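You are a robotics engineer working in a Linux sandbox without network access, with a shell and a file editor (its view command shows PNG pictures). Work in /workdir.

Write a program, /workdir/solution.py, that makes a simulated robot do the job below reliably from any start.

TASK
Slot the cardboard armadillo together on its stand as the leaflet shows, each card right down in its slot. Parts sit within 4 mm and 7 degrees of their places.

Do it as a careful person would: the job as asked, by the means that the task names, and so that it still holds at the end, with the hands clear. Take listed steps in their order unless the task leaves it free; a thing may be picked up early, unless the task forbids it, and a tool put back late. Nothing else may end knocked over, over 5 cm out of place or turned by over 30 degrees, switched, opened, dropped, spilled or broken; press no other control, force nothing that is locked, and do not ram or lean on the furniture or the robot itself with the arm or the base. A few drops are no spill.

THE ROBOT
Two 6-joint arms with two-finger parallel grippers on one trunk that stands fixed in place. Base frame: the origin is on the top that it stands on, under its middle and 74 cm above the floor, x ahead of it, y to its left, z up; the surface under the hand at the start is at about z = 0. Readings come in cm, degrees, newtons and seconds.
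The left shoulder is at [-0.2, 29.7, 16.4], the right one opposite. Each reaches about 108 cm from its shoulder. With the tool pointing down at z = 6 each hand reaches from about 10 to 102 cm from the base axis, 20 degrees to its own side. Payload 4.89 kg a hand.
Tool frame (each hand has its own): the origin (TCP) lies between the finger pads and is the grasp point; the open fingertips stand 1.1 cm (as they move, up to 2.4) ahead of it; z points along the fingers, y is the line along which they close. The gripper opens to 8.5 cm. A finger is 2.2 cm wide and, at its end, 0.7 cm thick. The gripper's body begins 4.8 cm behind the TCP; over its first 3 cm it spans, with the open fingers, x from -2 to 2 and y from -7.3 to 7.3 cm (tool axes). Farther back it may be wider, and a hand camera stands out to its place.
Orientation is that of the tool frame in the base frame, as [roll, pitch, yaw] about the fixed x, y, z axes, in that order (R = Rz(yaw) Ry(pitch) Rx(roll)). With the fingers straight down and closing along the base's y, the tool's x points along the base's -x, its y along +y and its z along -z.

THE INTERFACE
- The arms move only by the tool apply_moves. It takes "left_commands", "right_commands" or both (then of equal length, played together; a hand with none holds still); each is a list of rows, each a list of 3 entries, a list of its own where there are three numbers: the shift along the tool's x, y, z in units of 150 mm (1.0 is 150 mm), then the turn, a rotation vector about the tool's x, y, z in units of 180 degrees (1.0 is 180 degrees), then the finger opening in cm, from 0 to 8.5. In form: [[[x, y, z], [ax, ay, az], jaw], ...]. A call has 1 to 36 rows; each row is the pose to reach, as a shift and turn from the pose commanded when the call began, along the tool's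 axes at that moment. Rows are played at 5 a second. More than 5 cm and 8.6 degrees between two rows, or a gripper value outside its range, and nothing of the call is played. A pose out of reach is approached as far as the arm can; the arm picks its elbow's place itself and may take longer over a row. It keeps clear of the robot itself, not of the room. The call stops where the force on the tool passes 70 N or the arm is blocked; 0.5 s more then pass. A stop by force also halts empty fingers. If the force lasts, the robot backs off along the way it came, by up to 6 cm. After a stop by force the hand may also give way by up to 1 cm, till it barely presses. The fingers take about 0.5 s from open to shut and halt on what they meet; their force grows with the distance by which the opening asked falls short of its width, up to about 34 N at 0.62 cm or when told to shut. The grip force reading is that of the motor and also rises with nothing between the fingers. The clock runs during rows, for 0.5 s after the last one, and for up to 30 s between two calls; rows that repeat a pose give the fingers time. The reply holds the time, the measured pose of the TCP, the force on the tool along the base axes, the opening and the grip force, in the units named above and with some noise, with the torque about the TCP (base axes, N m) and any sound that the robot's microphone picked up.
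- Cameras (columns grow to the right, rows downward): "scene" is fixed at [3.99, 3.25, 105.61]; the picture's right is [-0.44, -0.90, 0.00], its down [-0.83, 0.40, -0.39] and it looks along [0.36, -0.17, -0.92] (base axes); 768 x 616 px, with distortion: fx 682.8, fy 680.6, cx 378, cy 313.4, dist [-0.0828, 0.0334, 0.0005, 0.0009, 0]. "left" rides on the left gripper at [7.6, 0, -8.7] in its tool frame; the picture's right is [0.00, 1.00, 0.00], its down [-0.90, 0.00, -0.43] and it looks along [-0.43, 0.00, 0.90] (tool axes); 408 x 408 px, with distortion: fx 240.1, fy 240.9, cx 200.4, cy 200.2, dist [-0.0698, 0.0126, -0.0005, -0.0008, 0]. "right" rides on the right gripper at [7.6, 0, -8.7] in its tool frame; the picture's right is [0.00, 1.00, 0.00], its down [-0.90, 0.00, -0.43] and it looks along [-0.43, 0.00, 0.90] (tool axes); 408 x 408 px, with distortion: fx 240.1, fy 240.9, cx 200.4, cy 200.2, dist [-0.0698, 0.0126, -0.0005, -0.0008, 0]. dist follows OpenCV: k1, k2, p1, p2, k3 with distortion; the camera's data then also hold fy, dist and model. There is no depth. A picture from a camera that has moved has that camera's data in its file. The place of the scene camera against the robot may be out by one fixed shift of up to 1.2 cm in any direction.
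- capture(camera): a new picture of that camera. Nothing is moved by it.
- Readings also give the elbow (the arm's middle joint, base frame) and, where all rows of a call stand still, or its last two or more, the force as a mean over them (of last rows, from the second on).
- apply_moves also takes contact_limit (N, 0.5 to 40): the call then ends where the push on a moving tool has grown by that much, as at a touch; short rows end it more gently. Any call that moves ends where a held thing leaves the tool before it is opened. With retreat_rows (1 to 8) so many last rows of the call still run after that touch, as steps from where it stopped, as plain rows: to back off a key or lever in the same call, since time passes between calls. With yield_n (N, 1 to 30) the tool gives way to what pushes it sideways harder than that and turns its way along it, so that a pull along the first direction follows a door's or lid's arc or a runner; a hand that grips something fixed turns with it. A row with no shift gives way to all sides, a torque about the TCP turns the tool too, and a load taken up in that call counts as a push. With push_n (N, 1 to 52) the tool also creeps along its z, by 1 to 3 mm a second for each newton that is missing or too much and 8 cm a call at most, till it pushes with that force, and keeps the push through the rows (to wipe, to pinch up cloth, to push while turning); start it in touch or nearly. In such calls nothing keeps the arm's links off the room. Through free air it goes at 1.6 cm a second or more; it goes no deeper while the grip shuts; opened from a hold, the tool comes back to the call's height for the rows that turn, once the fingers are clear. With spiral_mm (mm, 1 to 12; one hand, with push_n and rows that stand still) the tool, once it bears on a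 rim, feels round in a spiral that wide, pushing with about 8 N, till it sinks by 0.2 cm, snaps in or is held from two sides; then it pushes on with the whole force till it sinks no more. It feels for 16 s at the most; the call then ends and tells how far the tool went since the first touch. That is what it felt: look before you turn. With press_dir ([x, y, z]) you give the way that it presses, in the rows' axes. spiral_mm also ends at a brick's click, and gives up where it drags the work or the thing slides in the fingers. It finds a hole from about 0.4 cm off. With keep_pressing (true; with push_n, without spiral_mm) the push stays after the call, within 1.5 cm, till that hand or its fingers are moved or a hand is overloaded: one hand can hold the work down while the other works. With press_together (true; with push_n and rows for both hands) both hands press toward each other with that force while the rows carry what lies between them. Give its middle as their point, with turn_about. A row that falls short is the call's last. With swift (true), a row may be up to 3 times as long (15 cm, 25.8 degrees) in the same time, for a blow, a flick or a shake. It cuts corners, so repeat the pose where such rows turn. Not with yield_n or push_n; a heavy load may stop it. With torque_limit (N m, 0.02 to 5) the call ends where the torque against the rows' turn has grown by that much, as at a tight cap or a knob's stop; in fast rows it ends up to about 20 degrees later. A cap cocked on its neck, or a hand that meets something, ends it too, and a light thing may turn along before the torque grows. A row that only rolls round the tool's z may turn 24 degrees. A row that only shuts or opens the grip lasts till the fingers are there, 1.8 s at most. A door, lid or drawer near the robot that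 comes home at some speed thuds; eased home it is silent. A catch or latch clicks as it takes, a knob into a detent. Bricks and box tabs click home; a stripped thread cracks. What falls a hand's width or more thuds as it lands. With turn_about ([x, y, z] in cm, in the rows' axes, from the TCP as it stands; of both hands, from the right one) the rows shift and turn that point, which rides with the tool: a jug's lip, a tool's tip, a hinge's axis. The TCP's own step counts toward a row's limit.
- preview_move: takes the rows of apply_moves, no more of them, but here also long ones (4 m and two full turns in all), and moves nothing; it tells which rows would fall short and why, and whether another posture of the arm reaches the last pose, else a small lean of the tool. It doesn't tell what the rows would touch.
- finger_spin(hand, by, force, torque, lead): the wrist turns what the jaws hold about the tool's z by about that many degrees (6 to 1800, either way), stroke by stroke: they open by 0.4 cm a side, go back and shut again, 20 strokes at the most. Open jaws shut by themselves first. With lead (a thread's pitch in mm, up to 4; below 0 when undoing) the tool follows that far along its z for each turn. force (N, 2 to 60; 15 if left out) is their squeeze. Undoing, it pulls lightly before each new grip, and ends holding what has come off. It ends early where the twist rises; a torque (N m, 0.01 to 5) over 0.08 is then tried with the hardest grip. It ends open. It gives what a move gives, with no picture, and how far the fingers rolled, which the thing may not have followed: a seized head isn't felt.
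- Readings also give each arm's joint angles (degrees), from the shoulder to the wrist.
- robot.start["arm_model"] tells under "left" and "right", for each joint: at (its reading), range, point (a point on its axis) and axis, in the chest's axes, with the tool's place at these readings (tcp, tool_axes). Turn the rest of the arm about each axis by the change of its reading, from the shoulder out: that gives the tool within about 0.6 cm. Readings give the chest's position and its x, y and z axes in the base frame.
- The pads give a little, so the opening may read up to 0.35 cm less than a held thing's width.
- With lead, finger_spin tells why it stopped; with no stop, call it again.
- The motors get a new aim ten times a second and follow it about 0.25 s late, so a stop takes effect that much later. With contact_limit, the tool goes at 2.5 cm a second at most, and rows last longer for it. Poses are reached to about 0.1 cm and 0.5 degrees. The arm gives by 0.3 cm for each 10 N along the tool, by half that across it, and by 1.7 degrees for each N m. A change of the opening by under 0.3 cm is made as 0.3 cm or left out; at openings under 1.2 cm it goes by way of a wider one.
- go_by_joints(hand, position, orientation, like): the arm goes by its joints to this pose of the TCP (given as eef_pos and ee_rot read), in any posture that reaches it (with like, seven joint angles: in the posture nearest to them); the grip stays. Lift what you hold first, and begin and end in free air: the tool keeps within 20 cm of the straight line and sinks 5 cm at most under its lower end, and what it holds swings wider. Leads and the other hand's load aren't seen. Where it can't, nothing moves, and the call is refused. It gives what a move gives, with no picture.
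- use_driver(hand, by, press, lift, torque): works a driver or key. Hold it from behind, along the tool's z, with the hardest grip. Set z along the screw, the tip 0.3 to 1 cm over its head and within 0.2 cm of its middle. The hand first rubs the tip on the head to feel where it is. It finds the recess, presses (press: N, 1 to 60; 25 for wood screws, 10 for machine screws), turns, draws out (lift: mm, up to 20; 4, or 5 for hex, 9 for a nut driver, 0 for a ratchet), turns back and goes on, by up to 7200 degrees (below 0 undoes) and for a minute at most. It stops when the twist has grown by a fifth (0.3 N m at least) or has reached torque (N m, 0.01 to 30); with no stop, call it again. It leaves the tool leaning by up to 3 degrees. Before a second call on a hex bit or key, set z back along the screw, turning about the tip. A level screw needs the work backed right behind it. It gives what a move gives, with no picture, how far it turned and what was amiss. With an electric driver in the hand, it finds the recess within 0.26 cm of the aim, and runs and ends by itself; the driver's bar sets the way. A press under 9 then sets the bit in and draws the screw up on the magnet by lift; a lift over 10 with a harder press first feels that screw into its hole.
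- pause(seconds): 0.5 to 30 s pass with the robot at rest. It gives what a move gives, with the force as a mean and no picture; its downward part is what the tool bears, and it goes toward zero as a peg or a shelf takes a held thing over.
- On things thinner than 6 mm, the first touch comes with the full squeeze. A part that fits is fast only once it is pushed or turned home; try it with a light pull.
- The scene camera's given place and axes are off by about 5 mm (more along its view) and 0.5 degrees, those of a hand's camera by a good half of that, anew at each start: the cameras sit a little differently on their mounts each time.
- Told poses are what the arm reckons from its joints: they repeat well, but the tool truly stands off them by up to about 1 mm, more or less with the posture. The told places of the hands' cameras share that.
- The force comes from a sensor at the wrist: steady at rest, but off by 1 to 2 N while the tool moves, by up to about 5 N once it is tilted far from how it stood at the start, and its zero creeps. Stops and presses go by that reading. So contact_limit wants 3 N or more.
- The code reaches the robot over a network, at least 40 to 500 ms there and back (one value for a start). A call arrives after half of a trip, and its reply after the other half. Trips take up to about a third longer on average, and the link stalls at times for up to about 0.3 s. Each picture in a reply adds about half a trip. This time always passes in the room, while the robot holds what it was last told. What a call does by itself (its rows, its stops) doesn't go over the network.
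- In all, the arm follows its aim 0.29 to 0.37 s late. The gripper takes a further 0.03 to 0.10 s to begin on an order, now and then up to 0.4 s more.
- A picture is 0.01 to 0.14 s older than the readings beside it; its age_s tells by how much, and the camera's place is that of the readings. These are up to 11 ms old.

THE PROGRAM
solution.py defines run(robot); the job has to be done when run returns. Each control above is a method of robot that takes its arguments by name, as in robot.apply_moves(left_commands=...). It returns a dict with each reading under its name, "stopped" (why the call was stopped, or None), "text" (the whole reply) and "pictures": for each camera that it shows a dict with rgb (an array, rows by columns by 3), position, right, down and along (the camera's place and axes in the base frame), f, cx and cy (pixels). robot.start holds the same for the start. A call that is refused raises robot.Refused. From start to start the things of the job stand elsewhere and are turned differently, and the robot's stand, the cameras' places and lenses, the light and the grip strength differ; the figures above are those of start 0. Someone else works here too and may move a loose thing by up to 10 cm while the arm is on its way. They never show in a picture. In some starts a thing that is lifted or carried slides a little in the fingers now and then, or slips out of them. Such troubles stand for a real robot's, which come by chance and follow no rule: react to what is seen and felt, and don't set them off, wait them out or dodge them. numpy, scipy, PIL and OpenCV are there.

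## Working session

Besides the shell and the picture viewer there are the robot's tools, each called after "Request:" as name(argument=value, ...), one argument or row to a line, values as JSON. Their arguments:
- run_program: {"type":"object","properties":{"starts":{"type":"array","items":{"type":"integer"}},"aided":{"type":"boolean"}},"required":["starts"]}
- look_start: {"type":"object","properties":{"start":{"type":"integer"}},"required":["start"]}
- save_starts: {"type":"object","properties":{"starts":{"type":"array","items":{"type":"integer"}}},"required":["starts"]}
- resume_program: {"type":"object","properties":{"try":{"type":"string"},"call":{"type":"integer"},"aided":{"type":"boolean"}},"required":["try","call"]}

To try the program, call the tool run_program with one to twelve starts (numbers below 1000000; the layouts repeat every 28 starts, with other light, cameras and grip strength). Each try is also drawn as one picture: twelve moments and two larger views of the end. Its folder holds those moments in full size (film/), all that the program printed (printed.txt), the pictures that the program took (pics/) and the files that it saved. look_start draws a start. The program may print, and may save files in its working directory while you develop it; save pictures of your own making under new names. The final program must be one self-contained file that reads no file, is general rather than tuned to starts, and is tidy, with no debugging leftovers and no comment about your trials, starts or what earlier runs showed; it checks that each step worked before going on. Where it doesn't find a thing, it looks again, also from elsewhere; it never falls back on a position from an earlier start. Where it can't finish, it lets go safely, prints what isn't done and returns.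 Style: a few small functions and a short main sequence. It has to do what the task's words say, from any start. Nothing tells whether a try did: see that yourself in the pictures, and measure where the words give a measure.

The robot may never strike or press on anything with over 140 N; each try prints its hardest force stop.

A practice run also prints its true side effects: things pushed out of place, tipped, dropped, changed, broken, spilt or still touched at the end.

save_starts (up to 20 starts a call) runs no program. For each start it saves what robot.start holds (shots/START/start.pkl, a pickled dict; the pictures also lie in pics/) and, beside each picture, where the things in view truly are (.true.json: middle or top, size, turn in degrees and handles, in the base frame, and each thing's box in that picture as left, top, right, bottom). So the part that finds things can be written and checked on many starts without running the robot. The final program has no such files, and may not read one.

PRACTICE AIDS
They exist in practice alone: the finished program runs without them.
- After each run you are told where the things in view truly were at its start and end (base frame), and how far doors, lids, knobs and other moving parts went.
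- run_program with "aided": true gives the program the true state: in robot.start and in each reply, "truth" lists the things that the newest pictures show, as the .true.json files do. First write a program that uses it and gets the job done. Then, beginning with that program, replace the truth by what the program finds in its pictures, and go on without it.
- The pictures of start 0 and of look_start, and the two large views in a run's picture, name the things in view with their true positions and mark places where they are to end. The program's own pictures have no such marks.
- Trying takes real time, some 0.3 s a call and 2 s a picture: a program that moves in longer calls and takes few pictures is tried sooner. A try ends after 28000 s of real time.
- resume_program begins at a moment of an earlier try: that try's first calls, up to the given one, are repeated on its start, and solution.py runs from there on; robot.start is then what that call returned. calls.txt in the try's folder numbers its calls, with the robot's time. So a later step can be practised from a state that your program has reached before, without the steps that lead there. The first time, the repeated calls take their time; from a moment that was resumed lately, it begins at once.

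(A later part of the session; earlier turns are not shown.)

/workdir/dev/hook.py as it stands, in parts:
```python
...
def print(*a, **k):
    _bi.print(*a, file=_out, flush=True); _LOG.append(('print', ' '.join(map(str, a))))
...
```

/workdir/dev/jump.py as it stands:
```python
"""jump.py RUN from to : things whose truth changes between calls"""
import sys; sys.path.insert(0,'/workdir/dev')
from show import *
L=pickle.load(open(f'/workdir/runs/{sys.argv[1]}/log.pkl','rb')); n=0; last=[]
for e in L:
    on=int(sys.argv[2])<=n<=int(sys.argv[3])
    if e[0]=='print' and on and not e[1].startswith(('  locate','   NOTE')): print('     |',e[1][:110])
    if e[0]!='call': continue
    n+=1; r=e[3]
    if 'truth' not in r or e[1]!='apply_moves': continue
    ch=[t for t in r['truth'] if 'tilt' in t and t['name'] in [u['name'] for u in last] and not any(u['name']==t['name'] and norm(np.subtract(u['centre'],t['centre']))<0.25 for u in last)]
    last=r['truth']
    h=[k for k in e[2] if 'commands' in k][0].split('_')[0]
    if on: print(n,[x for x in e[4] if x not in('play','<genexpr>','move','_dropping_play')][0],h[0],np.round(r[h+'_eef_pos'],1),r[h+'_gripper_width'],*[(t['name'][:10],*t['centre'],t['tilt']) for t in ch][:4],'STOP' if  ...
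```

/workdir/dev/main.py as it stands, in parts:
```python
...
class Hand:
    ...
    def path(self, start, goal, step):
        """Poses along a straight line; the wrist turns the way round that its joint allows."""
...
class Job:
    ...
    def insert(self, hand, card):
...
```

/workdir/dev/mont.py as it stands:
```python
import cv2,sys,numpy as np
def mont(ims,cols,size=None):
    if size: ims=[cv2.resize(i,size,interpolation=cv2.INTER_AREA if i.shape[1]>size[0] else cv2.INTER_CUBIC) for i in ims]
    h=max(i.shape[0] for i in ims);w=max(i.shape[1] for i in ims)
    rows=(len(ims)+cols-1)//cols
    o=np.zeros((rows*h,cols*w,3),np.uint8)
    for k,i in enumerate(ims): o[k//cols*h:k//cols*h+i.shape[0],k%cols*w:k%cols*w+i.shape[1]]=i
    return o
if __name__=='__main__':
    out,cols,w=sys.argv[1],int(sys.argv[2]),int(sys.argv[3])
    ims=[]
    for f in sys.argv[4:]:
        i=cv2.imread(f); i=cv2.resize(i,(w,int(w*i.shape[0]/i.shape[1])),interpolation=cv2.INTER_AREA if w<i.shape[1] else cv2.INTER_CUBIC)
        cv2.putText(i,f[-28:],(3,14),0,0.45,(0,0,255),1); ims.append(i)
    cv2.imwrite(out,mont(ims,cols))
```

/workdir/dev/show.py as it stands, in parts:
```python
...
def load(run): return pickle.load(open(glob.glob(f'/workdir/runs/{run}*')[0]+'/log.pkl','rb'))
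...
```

Request:
run_program(
  starts=[9,11,15,17,20,23,25,27],
  aided=true,
)

```text
start 9: the program ran to its end; ended at 935 s after 415 calls; force stops 0; side effects: none; picture: runs/023_start9/film.png
truly, at the start (base frame, cm): slotted stand middle [43.1, 2.6, 1.2], turned 100.0 degrees; leg card middle [43.6, 29.1, 4.0], turned -93.0 degrees; leg card middle [43.3, 23.7, 4.0], turned -93.0 degrees; small gold band middle [45.0, -17.8, 3.7], turned -90.0 degrees; small silver band middle [31.0, -22.6, 4.4], turned -90.0 degrees; large gold band middle [45.0, -27.4, 4.8], turned -90.0 degrees; large silver band middle [31.0, -27.4, 5.0], turned -90.0 degrees; large gold band middle [31.0, -32.2, 4.8], turned -90.0 degrees; small silver band middle [31.0, -17.8, 4.4], turned -90.0 degrees; small gold band middle [45.0, -22.6, 3.7], turned -90.0 degrees; ear card middle [31.6, 29.8, 3.9], turned -93.0 degrees; black tail ring middle [31.3, 24.3, 2.9], turned -93.0 degrees; long body card middle [37.8, 35.5, 4.3], turned 177.0 degrees; armadillo leaflet middle [66.0, 3.0, 13.3], turned -90.0 degrees; band board middle [38.0, -25.0, 1.0], turned -90.0 degrees; body board middle [37.6, 29.5, 1.0], turned -93.0 degrees
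truly, at the end (base frame, cm): slotted stand middle [43.1, 2.6, 1.2], turned 100.0 degrees; leg card middle [42.5, 6.4, 4.4], turned -80.0 degrees; small gold band middle [41.8, 10.2, 8.7], turned -80.0 degrees; small silver band middle [44.1, -2.5, 9.1], turned -80.0 degrees; large gold band middle [43.6, 0.0, 9.3], turned -80.0 degrees; large silver band middle [43.2, 2.6, 9.3], turned -80.0 degrees; large gold band middle [42.7, 5.1, 9.3], turned -80.0 degrees; small silver band middle [42.3, 7.7, 9.1], turned -80.0 degrees; small gold band middle [44.5, -5.1, 8.7], turned -80.0 degrees; ear card middle [45.0, -7.8, 9.1], turned -80.0 degrees; black tail ring middle [41.4, 12.9, 7.5], turned -79.0 degrees; long body card middle [43.2, 2.7, 8.3], turned 100.0 degrees; red painting t-shirt middle [36.9, 63.7, 3.2], its own corners (two of the hem, then the upper outer ends) [[36.4, 71.6, 0.1], [37.4, 64.4, 0.1], [27.1, 58.8, 0.1], [44.6, 69.2, 0.1]], the middle of its top edge [34.7, 55.4, 0.5], 21% lying open; yellow duster middle [29.2, -57.8, 1.5], its own corners [[38.6, -64.1, 0.1], [35.9, -49.1, 2.0], [19.4, -53.0, 0.1], [26.9, -68.4, 0.1]], 30% lying open; body board middle [37.6, 29.3, 1.0], turned -93.0 degrees; band board middle [38.0, -24.9, 1.0], turned -90.0 degrees

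start 11: the program ran to its end; ended at 914 s after 412 calls; force stops 0; side effects: none; picture: runs/023_start11/film.png
truly, at the start (base frame, cm): slotted stand middle [35.5, -7.3, 1.2], turned -109.0 degrees; leg card middle [39.0, 15.0, 4.0], turned -90.0 degrees; leg card middle [39.0, 9.5, 4.0], turned -90.0 degrees; small gold band middle [41.0, -32.8, 3.7], turned -91.0 degrees; small silver band middle [26.8, -37.3, 4.4], turned -91.0 degrees; large gold band middle [40.7, -42.4, 4.8], turned -91.0 degrees; large silver band middle [26.7, -42.1, 5.0], turned -91.0 degrees; large gold band middle [26.6, -46.8, 4.8], turned -91.0 degrees; small silver band middle [27.0, -32.5, 4.4], turned -91.0 degrees; small gold band middle [40.8, -37.6, 3.7], turned -91.0 degrees; ear card middle [27.0, 15.0, 3.9], turned -90.0 degrees; black tail ring middle [27.0, 9.5, 2.9], turned -90.0 degrees; long body card middle [32.9, 21.0, 4.3], turned -180.0 degrees; armadillo leaflet middle [61.4, -14.1, 13.3], turned -90.0 degrees; yellow duster middle [24.2, -72.8, 1.5], its own corners [[33.6, -79.1, 0.1], [30.9, -64.0, 2.0], [14.4, -68.0, 0.1], [21.9, -83.4, 0.1]], 30% lying open; body board middle [33.0, 15.0, 1.0], turned -90.0 degrees
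truly, at the end (base frame, cm): slotted stand middle [35.6, -7.3, 1.2], turned -108.0 degrees; leg card middle [34.4, -11.0, 4.4], turned -108.0 degrees; leg card middle [36.8, -3.6, 4.4], turned -108.0 degrees; small gold band middle [38.0, 0.1, 8.7], turned -110.0 degrees; small silver band middle [34.0, -12.3, 9.1], turned -109.0 degrees; large gold band middle [34.8, -9.8, 9.3], turned -109.0 degrees; large silver band middle [35.6, -7.3, 9.3], turned 72.0 degrees; large gold band middle [36.4, -4.9, 9.3], turned -108.0 degrees; small silver band middle [37.2, -2.4, 9.1], turned -108.0 degrees; small gold band middle [33.1, -14.8, 8.9], turned -109.0 degrees; ear card middle [29.4, -54.0, 3.3], turned -88.0 degrees; black tail ring middle [38.9, 2.6, 7.5], turned -109.0 degrees; long body card middle [35.6, -7.3, 8.3], turned 72.0 degrees; red painting t-shirt middle [31.9, 48.7, 3.2], its own corners (two of the hem, then the upper outer ends) [[31.4, 56.6, 0.1], [32.4, 49.4, 0.1], [22.1, 43.8, 0.1], [39.6, 54.2, 0.1]], the middle of its top edge [29.7, 40.4, 0.5], 21% lying open; band board middle [33.8, -39.8, 1.0], turned -91.0 degrees; yellow duster middle [24.2, -72.8, 1.5], its own corners [[33.6, -79.1, 0.1], [30.9, -64.0, 2.0], [14.4, -68.0, 0.1], [21.9, -83.4, 0.1]], 30% lying open

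start 15: the program ran to its end; ended at 783 s after 365 calls; force stops 0; side effects: none; picture: runs/023_start15/film.png
truly, at the start (base frame, cm): slotted stand middle [33.4, -14.3, 1.2], turned -74.0 degrees; leg card middle [38.7, 15.1, 4.0], turned -92.0 degrees; leg card middle [38.5, 9.6, 4.0], turned -92.0 degrees; small gold band middle [39.1, -31.0, 3.7], turned -78.0 degrees; small silver band middle [26.5, -38.7, 4.4], turned -78.0 degrees; large gold band middle [41.2, -40.4, 4.8], turned -78.0 degrees; large silver band middle [27.5, -43.4, 5.0], turned -78.0 degrees; large gold band middle [28.5, -48.1, 4.8], turned -78.0 degrees; small silver band middle [25.4, -34.0, 4.4], turned -78.0 degrees; small gold band middle [40.1, -35.7, 3.7], turned -78.0 degrees; ear card middle [26.7, 15.6, 3.9], turned -92.0 degrees; black tail ring middle [26.5, 10.1, 2.9], turned -92.0 degrees; long body card middle [32.9, 21.3, 4.3], turned 178.0 degrees; yellow duster middle [24.2, -72.8, 1.5], its own corners [[33.6, -79.1, 0.1], [30.9, -64.0, 2.0], [14.4, -68.0, 0.1], [21.9, -83.4, 0.1]], 30% lying open; armadillo leaflet middle [61.0, -12.0, 13.3], turned -90.0 degrees; body board middle [32.7, 15.3, 1.0], turned -92.0 degrees
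truly, at the end (base frame, cm): slotted stand middle [33.5, -14.4, 1.2], turned -74.0 degrees; leg card middle [32.5, -10.7, 4.4], turned -74.0 degrees; leg card middle [34.6, -18.1, 4.4], turned -74.0 degrees; small gold band middle [31.4, -6.9, 8.7], turned -73.0 degrees; small silver band middle [35.0, -19.4, 9.1], turned -73.0 degrees; large gold band middle [34.3, -16.9, 9.3], turned -74.0 degrees; large silver band middle [33.6, -14.4, 9.3], turned -73.0 degrees; large gold band middle [32.8, -11.9, 9.3], turned -74.0 degrees; small silver band middle [32.1, -9.4, 9.1], turned -73.0 degrees; small gold band middle [35.8, -21.9, 8.7], turned -73.0 degrees; ear card middle [36.5, -24.5, 9.1], turned -73.0 degrees; black tail ring middle [30.6, -4.3, 7.5], turned -73.0 degrees; long body card middle [33.5, -14.3, 8.3], turned 106.0 degrees; red painting t-shirt middle [31.9, 48.7, 3.2], its own corners (two of the hem, then the upper outer ends) [[31.4, 56.6, 0.1], [32.4, 49.4, 0.1], [22.1, 43.8, 0.1], [39.6, 54.2, 0.1]], the middle of its top edge [29.7, 40.4, 0.5], 21% lying open; band board middle [33.8, -39.5, 1.0], turned -78.0 degrees; yellow duster middle [24.2, -72.8, 1.5], its own corners [[33.6, -79.1, 0.1], [30.9, -64.0, 2.0], [14.4, -68.0, 0.1], [21.9, -83.4, 0.1]], 30% lying open

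start 17: the program ran to its end; ended at 798 s after 363 calls; force stops 0; side effects: none; picture: runs/023_start17/film.png
truly, at the start (base frame, cm): slotted stand middle [33.1, -4.9, 1.2], turned 16.0 degrees; leg card middle [39.0, 25.0, 4.0], turned -90.0 degrees; leg card middle [39.0, 19.5, 4.0], turned -90.0 degrees; small gold band middle [42.0, -23.2, 3.7], turned -88.0 degrees; small silver band middle [28.2, -28.6, 4.4], turned -88.0 degrees; large gold band middle [42.4, -32.8, 4.8], turned -88.0 degrees; large silver band middle [28.4, -33.4, 5.0], turned -88.0 degrees; large gold band middle [28.6, -38.2, 4.8], turned -88.0 degrees; small silver band middle [28.0, -23.8, 4.4], turned -88.0 degrees; small gold band middle [42.2, -28.0, 3.7], turned -88.0 degrees; ear card middle [27.0, 25.0, 3.9], turned -90.0 degrees; black tail ring middle [27.0, 19.5, 2.9], turned -90.0 degrees; long body card middle [32.9, 31.0, 4.3], turned -180.0 degrees; armadillo leaflet middle [60.6, 5.7, 13.3], turned -88.0 degrees; band board middle [35.3, -30.7, 1.0], turned -88.0 degrees; yellow duster middle [24.2, -62.8, 1.5], its own corners [[33.6, -69.1, 0.1], [30.9, -54.0, 2.0], [14.4, -58.0, 0.1], [21.9, -73.4, 0.1]], 30% lying open
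truly, at the end (base frame, cm): slotted stand middle [33.1, -4.9, 1.2], turned 16.0 degrees; leg card middle [36.9, -3.7, 4.4], turned -164.0 degrees; small gold band middle [40.6, -2.7, 8.7], turned -163.0 degrees; small silver band middle [28.1, -6.2, 9.1], turned 17.0 degrees; large gold band middle [35.6, -4.1, 9.3], turned 16.0 degrees; large silver band middle [33.1, -4.8, 9.3], turned 16.0 degrees; large gold band middle [30.6, -5.5, 9.3], turned 16.0 degrees; small silver band middle [38.1, -3.4, 9.1], turned -163.0 degrees; small gold band middle [25.6, -6.9, 8.7], turned 15.0 degrees; ear card middle [43.2, -1.9, 9.1], turned -164.0 degrees; long body card middle [33.0, -4.8, 8.3], turned -164.0 degrees; red painting t-shirt middle [31.9, 58.7, 3.2], its own corners (two of the hem, then the upper outer ends) [[31.4, 66.6, 0.1], [32.4, 59.4, 0.1], [22.1, 53.8, 0.1], [39.6, 64.2, 0.1]], the middle of its top edge [29.7, 50.4, 0.5], 21% lying open; yellow duster middle [24.2, -62.8, 1.5], its own corners [[33.6, -69.1, 0.1], [30.9, -54.0, 2.0], [14.4, -58.0, 0.1], [21.9, -73.4, 0.1]], 30% lying open; band board middle [35.3, -30.7, 1.0], turned -88.0 degrees; body board middle [33.0, 25.2, 1.0], turned -90.0 degrees

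start 20: the program ran to its end; ended at 935 s after 405 calls; force stops 0; side effects: none; picture: runs/023_start20/film.png
truly, at the start (base frame, cm): slotted stand middle [33.7, 2.5, 1.2], turned -158.0 degrees; leg card middle [38.2, 26.5, 4.0], turned -99.0 degrees; leg card middle [37.3, 21.0, 4.0], turned -99.0 degrees; small gold band middle [40.3, -17.7, 3.7], turned -89.0 degrees; small silver band middle [26.4, -22.9, 4.4], turned -89.0 degrees; large gold band middle [40.5, -27.3, 4.8], turned -89.0 degrees; large silver band middle [26.5, -27.7, 5.0], turned -89.0 degrees; large gold band middle [26.6, -32.5, 4.8], turned -89.0 degrees; small silver band middle [26.3, -18.1, 4.4], turned -89.0 degrees; small gold band middle [40.4, -22.5, 3.7], turned -89.0 degrees; ear card middle [26.3, 28.3, 3.9], turned -99.0 degrees; black tail ring middle [25.5, 22.9, 2.9], turned -99.0 degrees; long body card middle [33.1, 33.3, 4.3], turned 171.0 degrees; armadillo leaflet middle [61.0, 4.1, 13.3], turned -90.0 degrees; band board middle [33.5, -25.1, 1.0], turned -89.0 degrees; body board middle [32.2, 27.4, 1.0], turned -99.0 degrees
truly, at the end (base frame, cm): slotted stand middle [33.7, 2.5, 1.2], turned -158.0 degrees; leg card middle [37.3, 4.0, 4.4], turned -158.0 degrees; small gold band middle [40.9, 5.5, 8.7], turned -158.0 degrees; small silver band middle [28.9, 0.6, 9.1], turned 22.0 degrees; large gold band middle [36.1, 3.5, 9.3], turned 22.0 degrees; large silver band middle [33.7, 2.5, 9.3], turned 23.0 degrees; large gold band middle [31.3, 1.5, 9.3], turned -158.0 degrees; small silver band middle [38.5, 4.5, 9.1], turned -157.0 degrees; small gold band middle [26.5, -0.4, 8.7], turned 22.0 degrees; ear card middle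 [43.4, 6.5, 9.1], turned -158.0 degrees; black tail ring middle [24.0, -1.5, 7.5], turned 22.0 degrees; long body card middle [33.6, 2.5, 8.3], turned -158.0 degrees; red painting t-shirt middle [31.9, 63.7, 3.2], its own corners (two of the hem, then the upper outer ends) [[31.4, 71.6, 0.1], [32.4, 64.4, 0.1], [22.1, 58.8, 0.1], [39.6, 69.2, 0.1]], the middle of its top edge [29.7, 55.4, 0.5], 21% lying open; yellow duster middle [24.2, -57.8, 1.5], its own corners [[33.6, -64.1, 0.1], [30.9, -49.0, 2.0], [14.4, -53.0, 0.1], [21.9, -68.4, 0.1]], 30% lying open; body board middle [32.2, 27.3, 1.0], turned -99.0 degrees; band board middle [33.5, -25.1, 1.0], turned -88.0 degrees

start 23: the program ran to its end; ended at 1044 s after 470 calls; force stops 0; side effects: none; picture: runs/023_start23/film.png
truly, at the start (base frame, cm): slotted stand middle [38.6, 0.7, 1.2], turned 99.0 degrees; leg card middle [39.0, 25.0, 4.0], turned -90.0 degrees; leg card middle [39.0, 19.5, 4.0], turned -90.0 degrees; small gold band middle [40.8, -21.2, 3.7], turned -87.0 degrees; small silver band middle [27.1, -26.7, 4.4], turned -87.0 degrees; large gold band middle [41.4, -30.8, 4.8], turned -87.0 degrees; large silver band middle [27.4, -31.5, 5.0], turned -87.0 degrees; large gold band middle [27.6, -36.3, 4.8], turned -87.0 degrees; small silver band middle [26.8, -22.0, 4.4], turned -87.0 degrees; small gold band middle [41.1, -26.0, 3.7], turned -87.0 degrees; ear card middle [27.0, 25.0, 3.9], turned -90.0 degrees; black tail ring middle [27.0, 19.5, 2.9], turned -90.0 degrees; long body card middle [32.9, 31.0, 4.3], turned -180.0 degrees; armadillo leaflet middle [61.0, -2.0, 13.3], turned -90.0 degrees; body board middle [33.0, 25.0, 1.0], turned -90.0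 degrees; band board middle [34.2, -28.8, 1.0], turned -87.0 degrees
truly, at the end (base frame, cm): slotted stand middle [38.6, 0.7, 1.2], turned 99.0 degrees; leg card middle [38.0, 4.6, 4.4], turned -80.0 degrees; leg card middle [39.3, -3.1, 4.4], turned -80.0 degrees; small gold band middle [37.4, 8.5, 8.7], turned -80.0 degrees; small silver band middle [39.5, -4.4, 9.1], turned -78.0 degrees; large gold band middle [39.1, -1.8, 9.3], turned -80.0 degrees; large silver band middle [38.7, 0.8, 9.3], turned -80.0 degrees; large gold band middle [38.2, 3.3, 9.3], turned -81.0 degrees; small silver band middle [37.8, 5.9, 9.1], turned -80.0 degrees; small gold band middle [40.0, -6.9, 8.7], turned -80.0 degrees; ear card middle [40.4, -9.6, 9.1], turned -80.0 degrees; black tail ring middle [36.9, 11.1, 7.5], turned -81.0 degrees; long body card middle [38.6, 0.9, 8.3], turned 100.0 degrees; red painting t-shirt middle [31.9, 58.7, 3.2], its own corners (two of the hem, then the upper outer ends) [[31.4, 66.6, 0.1], [32.4, 59.4, 0.1], [22.1, 53.8, 0.1], [39.6, 64.2, 0.1]], the middle of its top edge [29.7, 50.4, 0.5], 21% lying open; yellow duster middle [24.2, -62.8, 1.5], its own corners [[33.6, -69.1, 0.1], [30.9, -54.0, 2.0], [14.4, -58.0, 0.1], [21.9, -73.4, 0.1]], 30% lying open; band board middle [34.2, -28.6, 1.0], turned -87.0 degrees

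start 25: the program ran to its end; ended at 761 s after 329 calls; force stops 0; side effects: none; picture: runs/023_start25/film.png
truly, at the start (base frame, cm): slotted stand middle [29.6, -6.6, 1.2], turned -140.0 degrees; leg card middle [33.8, 19.7, 4.0], turned -95.0 degrees; leg card middle [33.4, 14.2, 4.0], turned -95.0 degrees; small gold band middle [35.6, -24.9, 3.7], turned -83.0 degrees; small silver band middle [22.3, -31.5, 4.4], turned -83.0 degrees; large gold band middle [36.8, -34.4, 4.8], turned -83.0 degrees; large silver band middle [22.9, -36.2, 5.0], turned -83.0 degrees; large gold band middle [23.5, -41.0, 4.8], turned -83.0 degrees; small silver band middle [21.7, -26.7, 4.4], turned -83.0 degrees; small gold band middle [36.2, -29.7, 3.7], turned -83.0 degrees; ear card middle [21.9, 20.7, 3.9], turned -95.0 degrees; black tail ring middle [21.4, 15.2, 2.9], turned -95.0 degrees; long body card middle [28.2, 26.2, 4.3], turned 175.0 degrees; armadillo leaflet middle [56.0, -7.0, 13.3], turned -90.0 degrees; band board middle [29.6, -33.0, 1.0], turned -83.0 degrees; body board middle [27.8, 20.2, 1.0], turned -95.0 degrees
truly, at the end (base frame, cm): slotted stand middle [29.6, -6.6, 1.2], turned -140.0 degrees; leg card middle [26.6, -9.1, 4.4], turned -140.0 degrees; small gold band middle [32.4, 15.3, 2.2], turned -95.0 degrees; small silver band middle [25.6, -10.0, 9.1], turned -140.0 degrees; large gold band middle [31.6, -5.0, 9.3], turned -140.0 degrees; large silver band middle [29.6, -6.6, 9.3], turned -140.0 degrees; large gold band middle [27.6, -8.3, 9.3], turned -139.0 degrees; small silver band middle [33.5, -3.3, 9.1], turned -140.0 degrees; small gold band middle [36.2, -29.6, 3.7], turned -83.0 degrees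; ear card middle [21.9, 20.6, 3.9], turned -95.0 degrees; black tail ring middle [21.4, 15.1, 2.9], turned -95.0 degrees; long body card middle [29.5, -6.7, 8.3], turned -140.0 degrees; red painting t-shirt middle [26.9, 53.7, 3.2], its own corners (two of the hem, then the upper outer ends) [[26.4, 61.6, 0.1], [27.4, 54.4, 0.1], [17.1, 48.8, 0.1], [34.6, 59.2, 0.1]], the middle of its top edge [24.7, 45.4, 0.5], 21% lying open; band board middle [29.5, -32.9, 1.0], turned -83.0 degrees; yellow duster middle [19.2, -67.8, 1.5], its own corners [[28.6, -74.1, 0.1], [25.9, -59.0, 2.0], [9.4, -63.0, 0.1], [16.9, -78.4, 0.1]], 30% lying open

start 27: the program ran to its end; ended at 1073 s after 422 calls; force stops 0; side effects: none; picture: runs/023_start27/film.png
truly, at the start (base frame, cm): slotted stand middle [34.5, -10.8, 1.2], turned -6.0 degrees; leg card middle [44.0, 20.0, 4.0], turned -90.0 degrees; leg card middle [44.0, 14.5, 4.0], turned -90.0 degrees; small gold band middle [46.6, -28.0, 3.7], turned -91.0 degrees; small silver band middle [32.5, -32.4, 4.4], turned -91.0 degrees; large gold band middle [46.4, -37.6, 4.8], turned -91.0 degrees; large silver band middle [32.4, -37.2, 5.0], turned -91.0 degrees; large gold band middle [32.3, -42.0, 4.8], turned -91.0 degrees; small silver band middle [32.7, -27.6, 4.4], turned -91.0 degrees; small gold band middle [46.5, -32.8, 3.7], turned -91.0 degrees; ear card middle [32.0, 20.0, 3.9], turned -90.0 degrees; black tail ring middle [32.0, 14.5, 2.9], turned -90.0 degrees; long body card middle [37.9, 26.0, 4.3], turned 180.0 degrees; armadillo leaflet middle [65.0, -7.7, 13.3], turned -90.0 degrees; band board middle [39.5, -35.0, 1.0], turned -91.0 degrees; body board middle [38.0, 20.0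, 1.0], turned -90.0 degrees
truly, at the end (base frame, cm): slotted stand middle [34.4, -10.7, 1.2], turned -8.0 degrees; leg card middle [30.6, -10.1, 4.4], turned 172.0 degrees; small gold band middle [26.7, -9.6, 8.7], turned 172.0 degrees; small silver band middle [39.6, -11.4, 9.1], turned -5.0 degrees; large gold band middle [37.0, -11.0, 9.3], turned -7.0 degrees; large silver band middle [34.4, -10.7, 9.3], turned -8.0 degrees; large gold band middle [31.9, -10.3, 9.3], turned -8.0 degrees; small silver band middle [29.3, -10.0, 9.2], turned 172.0 degrees; small gold band middle [42.2, -11.7, 8.7], turned -7.0 degrees; ear card middle [44.9, -9.6, 2.2], turned -13.0 degrees; black tail ring middle [24.1, -9.2, 7.5], turned 172.0 degrees; long body card middle [34.4, -10.7, 8.3], turned 172.0 degrees; red painting t-shirt middle [36.9, 53.7, 3.2], its own corners (two of the hem, then the upper outer ends) [[36.4, 61.6, 0.1], [37.4, 54.4, 0.1], [27.1, 48.8, 0.1], [44.6, 59.2, 0.1]], the middle of its top edge [34.7, 45.4, 0.5], 21% lying open; yellow duster middle [29.2, -67.8, 1.5], its own corners [[38.6, -74.1, 0.1], [35.9, -59.1, 2.0], [19.4, -63.0, 0.1], [26.9, -78.4, 0.1]], 30% lying open; band board middle [39.5, -34.8, 1.0], turned -92.0 degrees
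```

```bash
cd /workdir/dev; python3 drep.py 023 | cut -c1-900; python3 slides.py 023 | cut -c1-150
```

```text
== 023_start9
 FLCl @47 ok
 SLCl @71 ok
 BCl @95 ok
 LSBr @119 ok
 FLGBr @143 ok
 SLGBr @167 ok
 FSSBl @192 ok
 SSSBr @221 ok
 FSGBl @250 ok
 SSGBr @279 ok
 TRl @308 B1.0 B0.9 B0.9 B0.9 B0.8 B0.6 proud0.48 <it is not right down in its slot> F0.84(41,14,8.2 t88) p102:4lF H0.68,-0.03,-0.02,4.8 ok
 ECr @390 ok
== 023_start11
 FLCl @47 ok
 SLCl @71 ok
 BCl @95 B0.6 ok
 LSBr @119 B5.7 B5.7 B5.7 B5.7 B5.7 B5.7 B5.7 proud5.10 <it is not right down in its slot> F0.84(36,-7,13.5 t90) p408:0rF ok
 FLGBr @192 ok
 SLGBr @216 ok <reach@237>
 FSSBl @241 ok
 SSSBr @270 ok <reach@296>
 FSGBl @299 ok
 SSGBr @328 ok
 TRl @357 ok
 ECr @387 ok
== 023_start15
 FLCl @47 ok
 SLCl @71 ok
 BCl @95 ok
 LSBr @119 ok
 FLGBr @143 ok
 SLGBr @167 ok
 FSSBl @192 ok
 SSSBr @221 ok
 FSGBl @250 ok
 SSGBr @279 ok
 TRl @308 B0.8 ok
 ECr @340 ok
== 023_start17
 FLCl @47 ok
 SLCl @71 ok
 BCl @95 ok
 LSBr @119 ok
 FLGBr @143 ok
 SLGBr @167 ok
 FSSBl @192 ok
 SSSBr @221 ok
 FSGBl @250 ok
 SSGBr @279 ok
 TRr @309 ok
 ECl @338 ok
== 023_start20
 FLCl @47 ok
 SLCl @71 ok
 BCl @95 ok
 LSBr @119 ok
 FLGBr @143 ok
 SLGBr @167 <reach@180> F0.96(30,-28,2.0 t15) p83:26lEH t-0.46 P4.89/4.88 ok
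 FSSBl @222 ok
 SSSBr @251 ok
 FSGBl @280 ok
 SSGBr @309 H0.88,0.49,-1.45,-0.7 <bad bite> <  lay [45. -5.] 45> H0.93,0.42,-0.45,-7.3 ok
 TRr @351 ok
 ECl @380 ok
== 023_start23
 FLCl @47 ok
 SLCl @71 ok
 BCl @95 ok
 LSBr @119 B5.6 B5.6 B5.6 B5.6 B5.6 B5.5 B5.5 proud5.02 <it is not right down in its slot> F0.88(40,1,13.4 t90) p396:0rF ok
 FLGBr @192 ok
 SLGBr @216 B5.0 B5.0 B5.0 B4.9 B5.0 B4.9 B4.9 proud4.46 <it is not right down in its slot> F0.81(39,4,12.9 t90) p360:1rF ok
 FSSBl @291 ok
 SSSBr @320 B4.4 B4.4 B4.3 B4.2 ok
 FSGBl @357 ok
 SSGBr @386 ok
 TRl @415 ok
 ECr @445 ok
== 023_start25
 FLCl @47 <it does not go into its slot> H0.9,-0.41,-2.99,11.0 <bad bite> <  lay [22.1  2.1] 45> ok
 SLCl @93 ok
 BCl @117 B0.4 ok
 LSBr @142 H0.88,0.66,-1.71,-0.4 <bad bite> <  lay [25.1  6. ] 0> H0.91,0.56,-2.32,-0.2 <bad bite> <  lay [24.5  6. ] 0> ok
 FLGBr @190 ok
 SLGBr @214 <reach@215> <the right hand cannot get there>
 SLGBr @220 <reach@221> <the right hand cannot get there> <reach@229> F0.89(23,-41,4.0 t90) p373:0rF <reach@237> ok
 FSSBl @260 ok
 SSSBr @290 B-0.3 ok
 FSGBl @320
== 023_start27
 FLCl @47 F0.81(31,17,4.1 t90) F0.86(31,17,4.1 t90) p202:68lF <  lay [32.7  4.8] 0> F0.78(33,6,0.2 t0) p1405:4rEH t0.02 P5.8/5.8 ok
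 SLCl @129 B0.8 S ok
 BCl @154 ok
 LSBr @178 ok
 FLGBr @202 ok
 SLGBr @226 ok
 FSSBl @251 ok
 SSSBr @280 ok
 FSGBl @309 ok
 SSGBr @338 ok
 TRl @367 B0.3 ok
 ECr @397 ok
023_start11
   129 large silver band SLID [-0.1  -0.01  0.44] t=261 ['find', 'insert']
023_start15
023_start17
023_start20
   172 large gold band LOST ['lift', 'pick']
   285 small gold band SLID [-0.1  -0.    0.27] t=640 ['lift', 'pick']
   313 small gold band SLID [-0.2  -0.05  1.51] t=707 ['lift', 'pick']
   326 small gold band SLID [-0.1   0.06  0.43] t=740 ['go_home', 'withdraw']
023_start23
   129 large silver band SLID [ 0.02 -0.05  0.46] t=263 ['find', 'insert']
   228 large gold band SLID [-0.05 -0.03  0.24] t=482 ['reach', 'insert']
   297 small silver band SLID [0.04 0.04 0.23] t=639 ['inspect', 'advance']
   330 small silver band SLID [-0.14 -0.07  0.62] t=718 ['find', 'insert']
023_start25
   61 leg card SLID [-0.54 -0.02  2.65] t=118 ['lower', 'insert']
   63 leg card SLID [ 0.16 -0.04  0.32] t=125 ['inspect', 'advance']
   127 long body card SLID [-0.07  0.01  0.42] t=281 ['find', 'insert']
   146 large silver band SLID [-0.92  0.05  1.39] t=318 ['lift', 'pick']
   157 large silver band SLID [-0.48  0.03  2.36] t=347 ['lift', 'regrip']
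   244 large gold band SLID [ 0.14 -0.18  0.08] t=558 ['find', 'insert']
   326 small gold band LOST ['inspect', 'advance']
023_start27
   53 leg card LOST ['inspect', 'advance']
   139 leg card SLID [ 0.04 -0.04  0.63] t=344 ['find', 'insert']
   377 black tail ring SLID [-0.03  0.04  0.45] t=954 ['find', 'insert']
023_start9
```

```bash
cd /workdir/dev; ls -l --time-style=full-iso ../runs/023_start*/log.pkl | cut -c30-; tail -5 ../runs/023_start25/out.txt; python3 jump.py 023_start11 395 420 | cut -c1-200;  python3 jump.py 023_start27 405 430 | cut -c1-200
```

```text
3126 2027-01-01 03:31:50.515419589 +0000 ../runs/023_start11/log.pkl
6662 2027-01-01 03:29:20.695414113 +0000 ../runs/023_start15/log.pkl
1606 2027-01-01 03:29:47.039415076 +0000 ../runs/023_start17/log.pkl
5689 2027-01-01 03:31:21.239418519 +0000 ../runs/023_start20/log.pkl
4062 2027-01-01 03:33:56.827424205 +0000 ../runs/023_start23/log.pkl
7191 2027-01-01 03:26:56.971408860 +0000 ../runs/023_start25/log.pkl
2843 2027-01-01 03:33:09.387422472 +0000 ../runs/023_start27/log.pkl
4951 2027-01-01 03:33:04.051422277 +0000 ../runs/023_start9/log.pkl
   NOTE inspect heard: thud
first small gold band: it slipped out of the fingers
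   STOP stopped in row 1 (left hand): the held thing left the tool; the commanded pose is now the measured one
   NOTE go_home stopped in row 1 (left hand): the held thing left the tool; the commanded pose is now the measured one
Stopped: stopped in row 1 (left hand): the held thing left the tool; the commanded pose is now the measured one. Not fitted: first small gold band, second small gold band, tail ring, ear card.
396 inspect l [40. 52. 34.] 8.52 
     |   held share 0.68 [0.09 0.01] 0.2
397 find r [38.4 -8.3 26. ] 0.52 ('ear card', 36.9, -7.8, 24.4, 1) 
399 reach r [ 33.7 -17.8  19.9] 0.52 ('ear card', 32.2, -17.3, 18.3, 0) 
400 reach l [40.   5.6 10.6] 1.96 
401 close_on l [39.8  5.5  7.1] 1.96 
402 grip l [39.8  5.5  7.1] 0.52 
     |   body share 0.70 [-0.    0.08] -0.03
404 lower r [ 33.8 -17.8  14.1] 0.52 ('ear card', 32.3, -17.3, 12.5, 0) 
405 push_down r [ 33.9 -17.8  10.6] 0.52 ('ear card', 32.4, -17.3, 9.0, 0) STOP
     |   seat [ 0.02  0.08 -0.07] True
406 grip r [ 33.9 -17.8  10.6] 1.27 
407 press r [ 33.8 -17.8  15.9] 1.27 
408 press r [ 32.3 -17.2  14.7] 0.0 
409 push_down r [ 32.4 -17.3  13.5] 0.0 STOP
     |   press 0.02 True
410 go_home r [ 40.  -52.1  33.9] 0.0 ('ear card', 29.0, -54.1, 3.5, 174) 
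411 grip l [39.8  5.6  7.3] 1.6 ('ear card', 29.4, -54.0, 3.3, 180) 
412 go_home l [40. 52. 34.] 1.6 
406 inspect l [40. 52. 34.] 8.53 
     |   held share 0.72 [0.13 0.14] 0.2
407 find r [34.8 -7.8 26.1] 0.52 ('ear card', 34.5, -9.3, 24.6, 1) 
409 reach r [ 45.1 -10.5  19.7] 0.52 ('ear card', 44.8, -12.0, 18.2, 0) 
410 reach l [21.6 -8.9 10.9] 2.0 
411 close_on l [21.7 -8.9  7.2] 2.0 
412 grip l [21.7 -8.9  7.2] 0.52 
     |   body share 0.96 [-0.   -0.05] 0.02
414 lower r [ 45.1 -10.6  13.9] 0.52 ('ear card', 44.8, -12.2, 12.4, 0) 
415 push_down r [ 45.2 -10.5  10.4] 0.52 ('ear card', 44.9, -12.0, 9.0, 0) 
     |   seat [ 0.04 -0.1  -0.02] False
416 grip r [ 45.2 -10.5  10.6] 1.27 
417 press r [ 45.1 -10.5  15.4] 1.27 
418 press r [ 44.8 -12.   14.6] 0.0 
419 push_down r [ 45.  -12.   13.6] 0.0 STOP
     |   press 0.10 True
420 go_home r [ 39.9 -52.   33.9] 0.0 ('ear card', 44.9, -9.6, 2.2, 83) 
421 grip l [21.8 -8.9  7.3] 1.6 
422 go_home l [40.1 52.  34. ] 1.6 
```

```bash
cd /workdir/dev; python3 - <<'E'
import sys; sys.path.insert(0,'.')
from show import *
for run in sorted(glob.glob('/workdir/runs/023*')+glob.glob('/workdir/runs/018*')):
    L=pickle.load(open(run+'/log.pkl','rb')); C=[e for e in L if e[0]=='call']
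    P=[i for i,e in enumerate(C) if 'push_down' in e[4] and 'press' in e[4]]
    if len(P)<12: continue
    i=P[-1]; h=[k for k in C[i][2] if 'commands' in k][0].split('_')[0]
    r=C[i][3]; ear=[t for t in r['truth'] if 'ear' in t['name']]; r2=C[i+1][3]; ear2=[t for t in C[-1][3]['truth'] if 'ear' in t['name']]
    print(run[14:],h,r[h+'_eef_pos'],r[h+'_contact_force'],r[h+'_grasp_force'],[t['centre'] for t in ear+ear2],len(C[i+1][2][h+'_commands']))
E
ls ../runs/023_start11/film | head -20
```

```text
018_start0 right [45.92, -10.21, 13.58] [0.4, 1.3, 2.6] 23.5 [[45.9, -10.2, 9.0], [45.9, -10.2, 9.1]] 15
018_start1 left [46.03, 1.29, 13.51] [-1.3, 0.4, 11.9] 22.1 [[46.0, 1.3, 9.0], [46.0, 1.4, 9.1]] 17
018_start13 right [39.42, -2.35, 13.57] [0.0, -0.4, 3.8] 26.8 [[39.4, -2.3, 9.0], [39.3, -2.4, 9.1]] 17
018_start2 right [41.65, -13.35, 13.5] [-0.1, -0.3, 11.9] 17.4 [[41.7, -13.4, 8.9], [41.7, -13.4, 9.1]] 14
018_start21 right [28.21, -19.14, 13.49] [-1.4, -0.2, 2.9] 20.9 [[28.2, -19.1, 9.0], [28.2, -19.1, 9.1]] 14
018_start3 left [45.98, -14.0, 13.56] [-0.5, 0.2, 10.2] 26.8 [[46.0, -14.0, 9.0], [46.0, -13.9, 9.1]] 21
023_start11 right [32.36, -17.33, 13.53] [0.6, 0.3, 1.9] 25.3 [[32.4, -17.3, 9.0], [29.4, -54.0, 3.3]] 15
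023_start15 right [36.57, -24.28, 13.65] [0.1, 0.2, 2.3] 17.8 [[36.5, -24.5, 9.0], [36.5, -24.5, 9.1]] 13
023_start17 left [43.18, -1.9, 13.5] [-0.3, 0.7, 10.7] 31.5 [[43.2, -1.9, 9.0], [43.2, -1.9, 9.1]] 19
023_start20 left [43.36, 6.44, 13.59] [-0.8, -0.4, 2.8] 26.7 [[43.4, 6.5, 9.0], [43.4, 6.5, 9.1]] 17
023_start23 right [40.45, -9.43, 13.58] [-0.1, 0.0, 2.6] 15.2 [[40.4, -9.6, 9.0], [40.4, -9.6, 9.1]] 16
023_start27 right [45.01, -12.05, 13.61] [-0.5, -0.4, 2.5] 17.9 [[44.9, -12.1, 9.0], [44.9, -9.6, 2.2]] 16
023_start9 right [45.03, -7.72, 13.46] [-0.2, -0.7, 10.9] 31.2 [[45.0, -7.7, 9.0], [45.0, -7.8, 9.1]] 17
00_0s.png
01_37s.png
02_75s.png
03_102s.png
04_144s.png
05_206s.png
06_286s.png
07_406s.png
08_567s.png
09_670s.png
10_786s.png
11_914s.png
```

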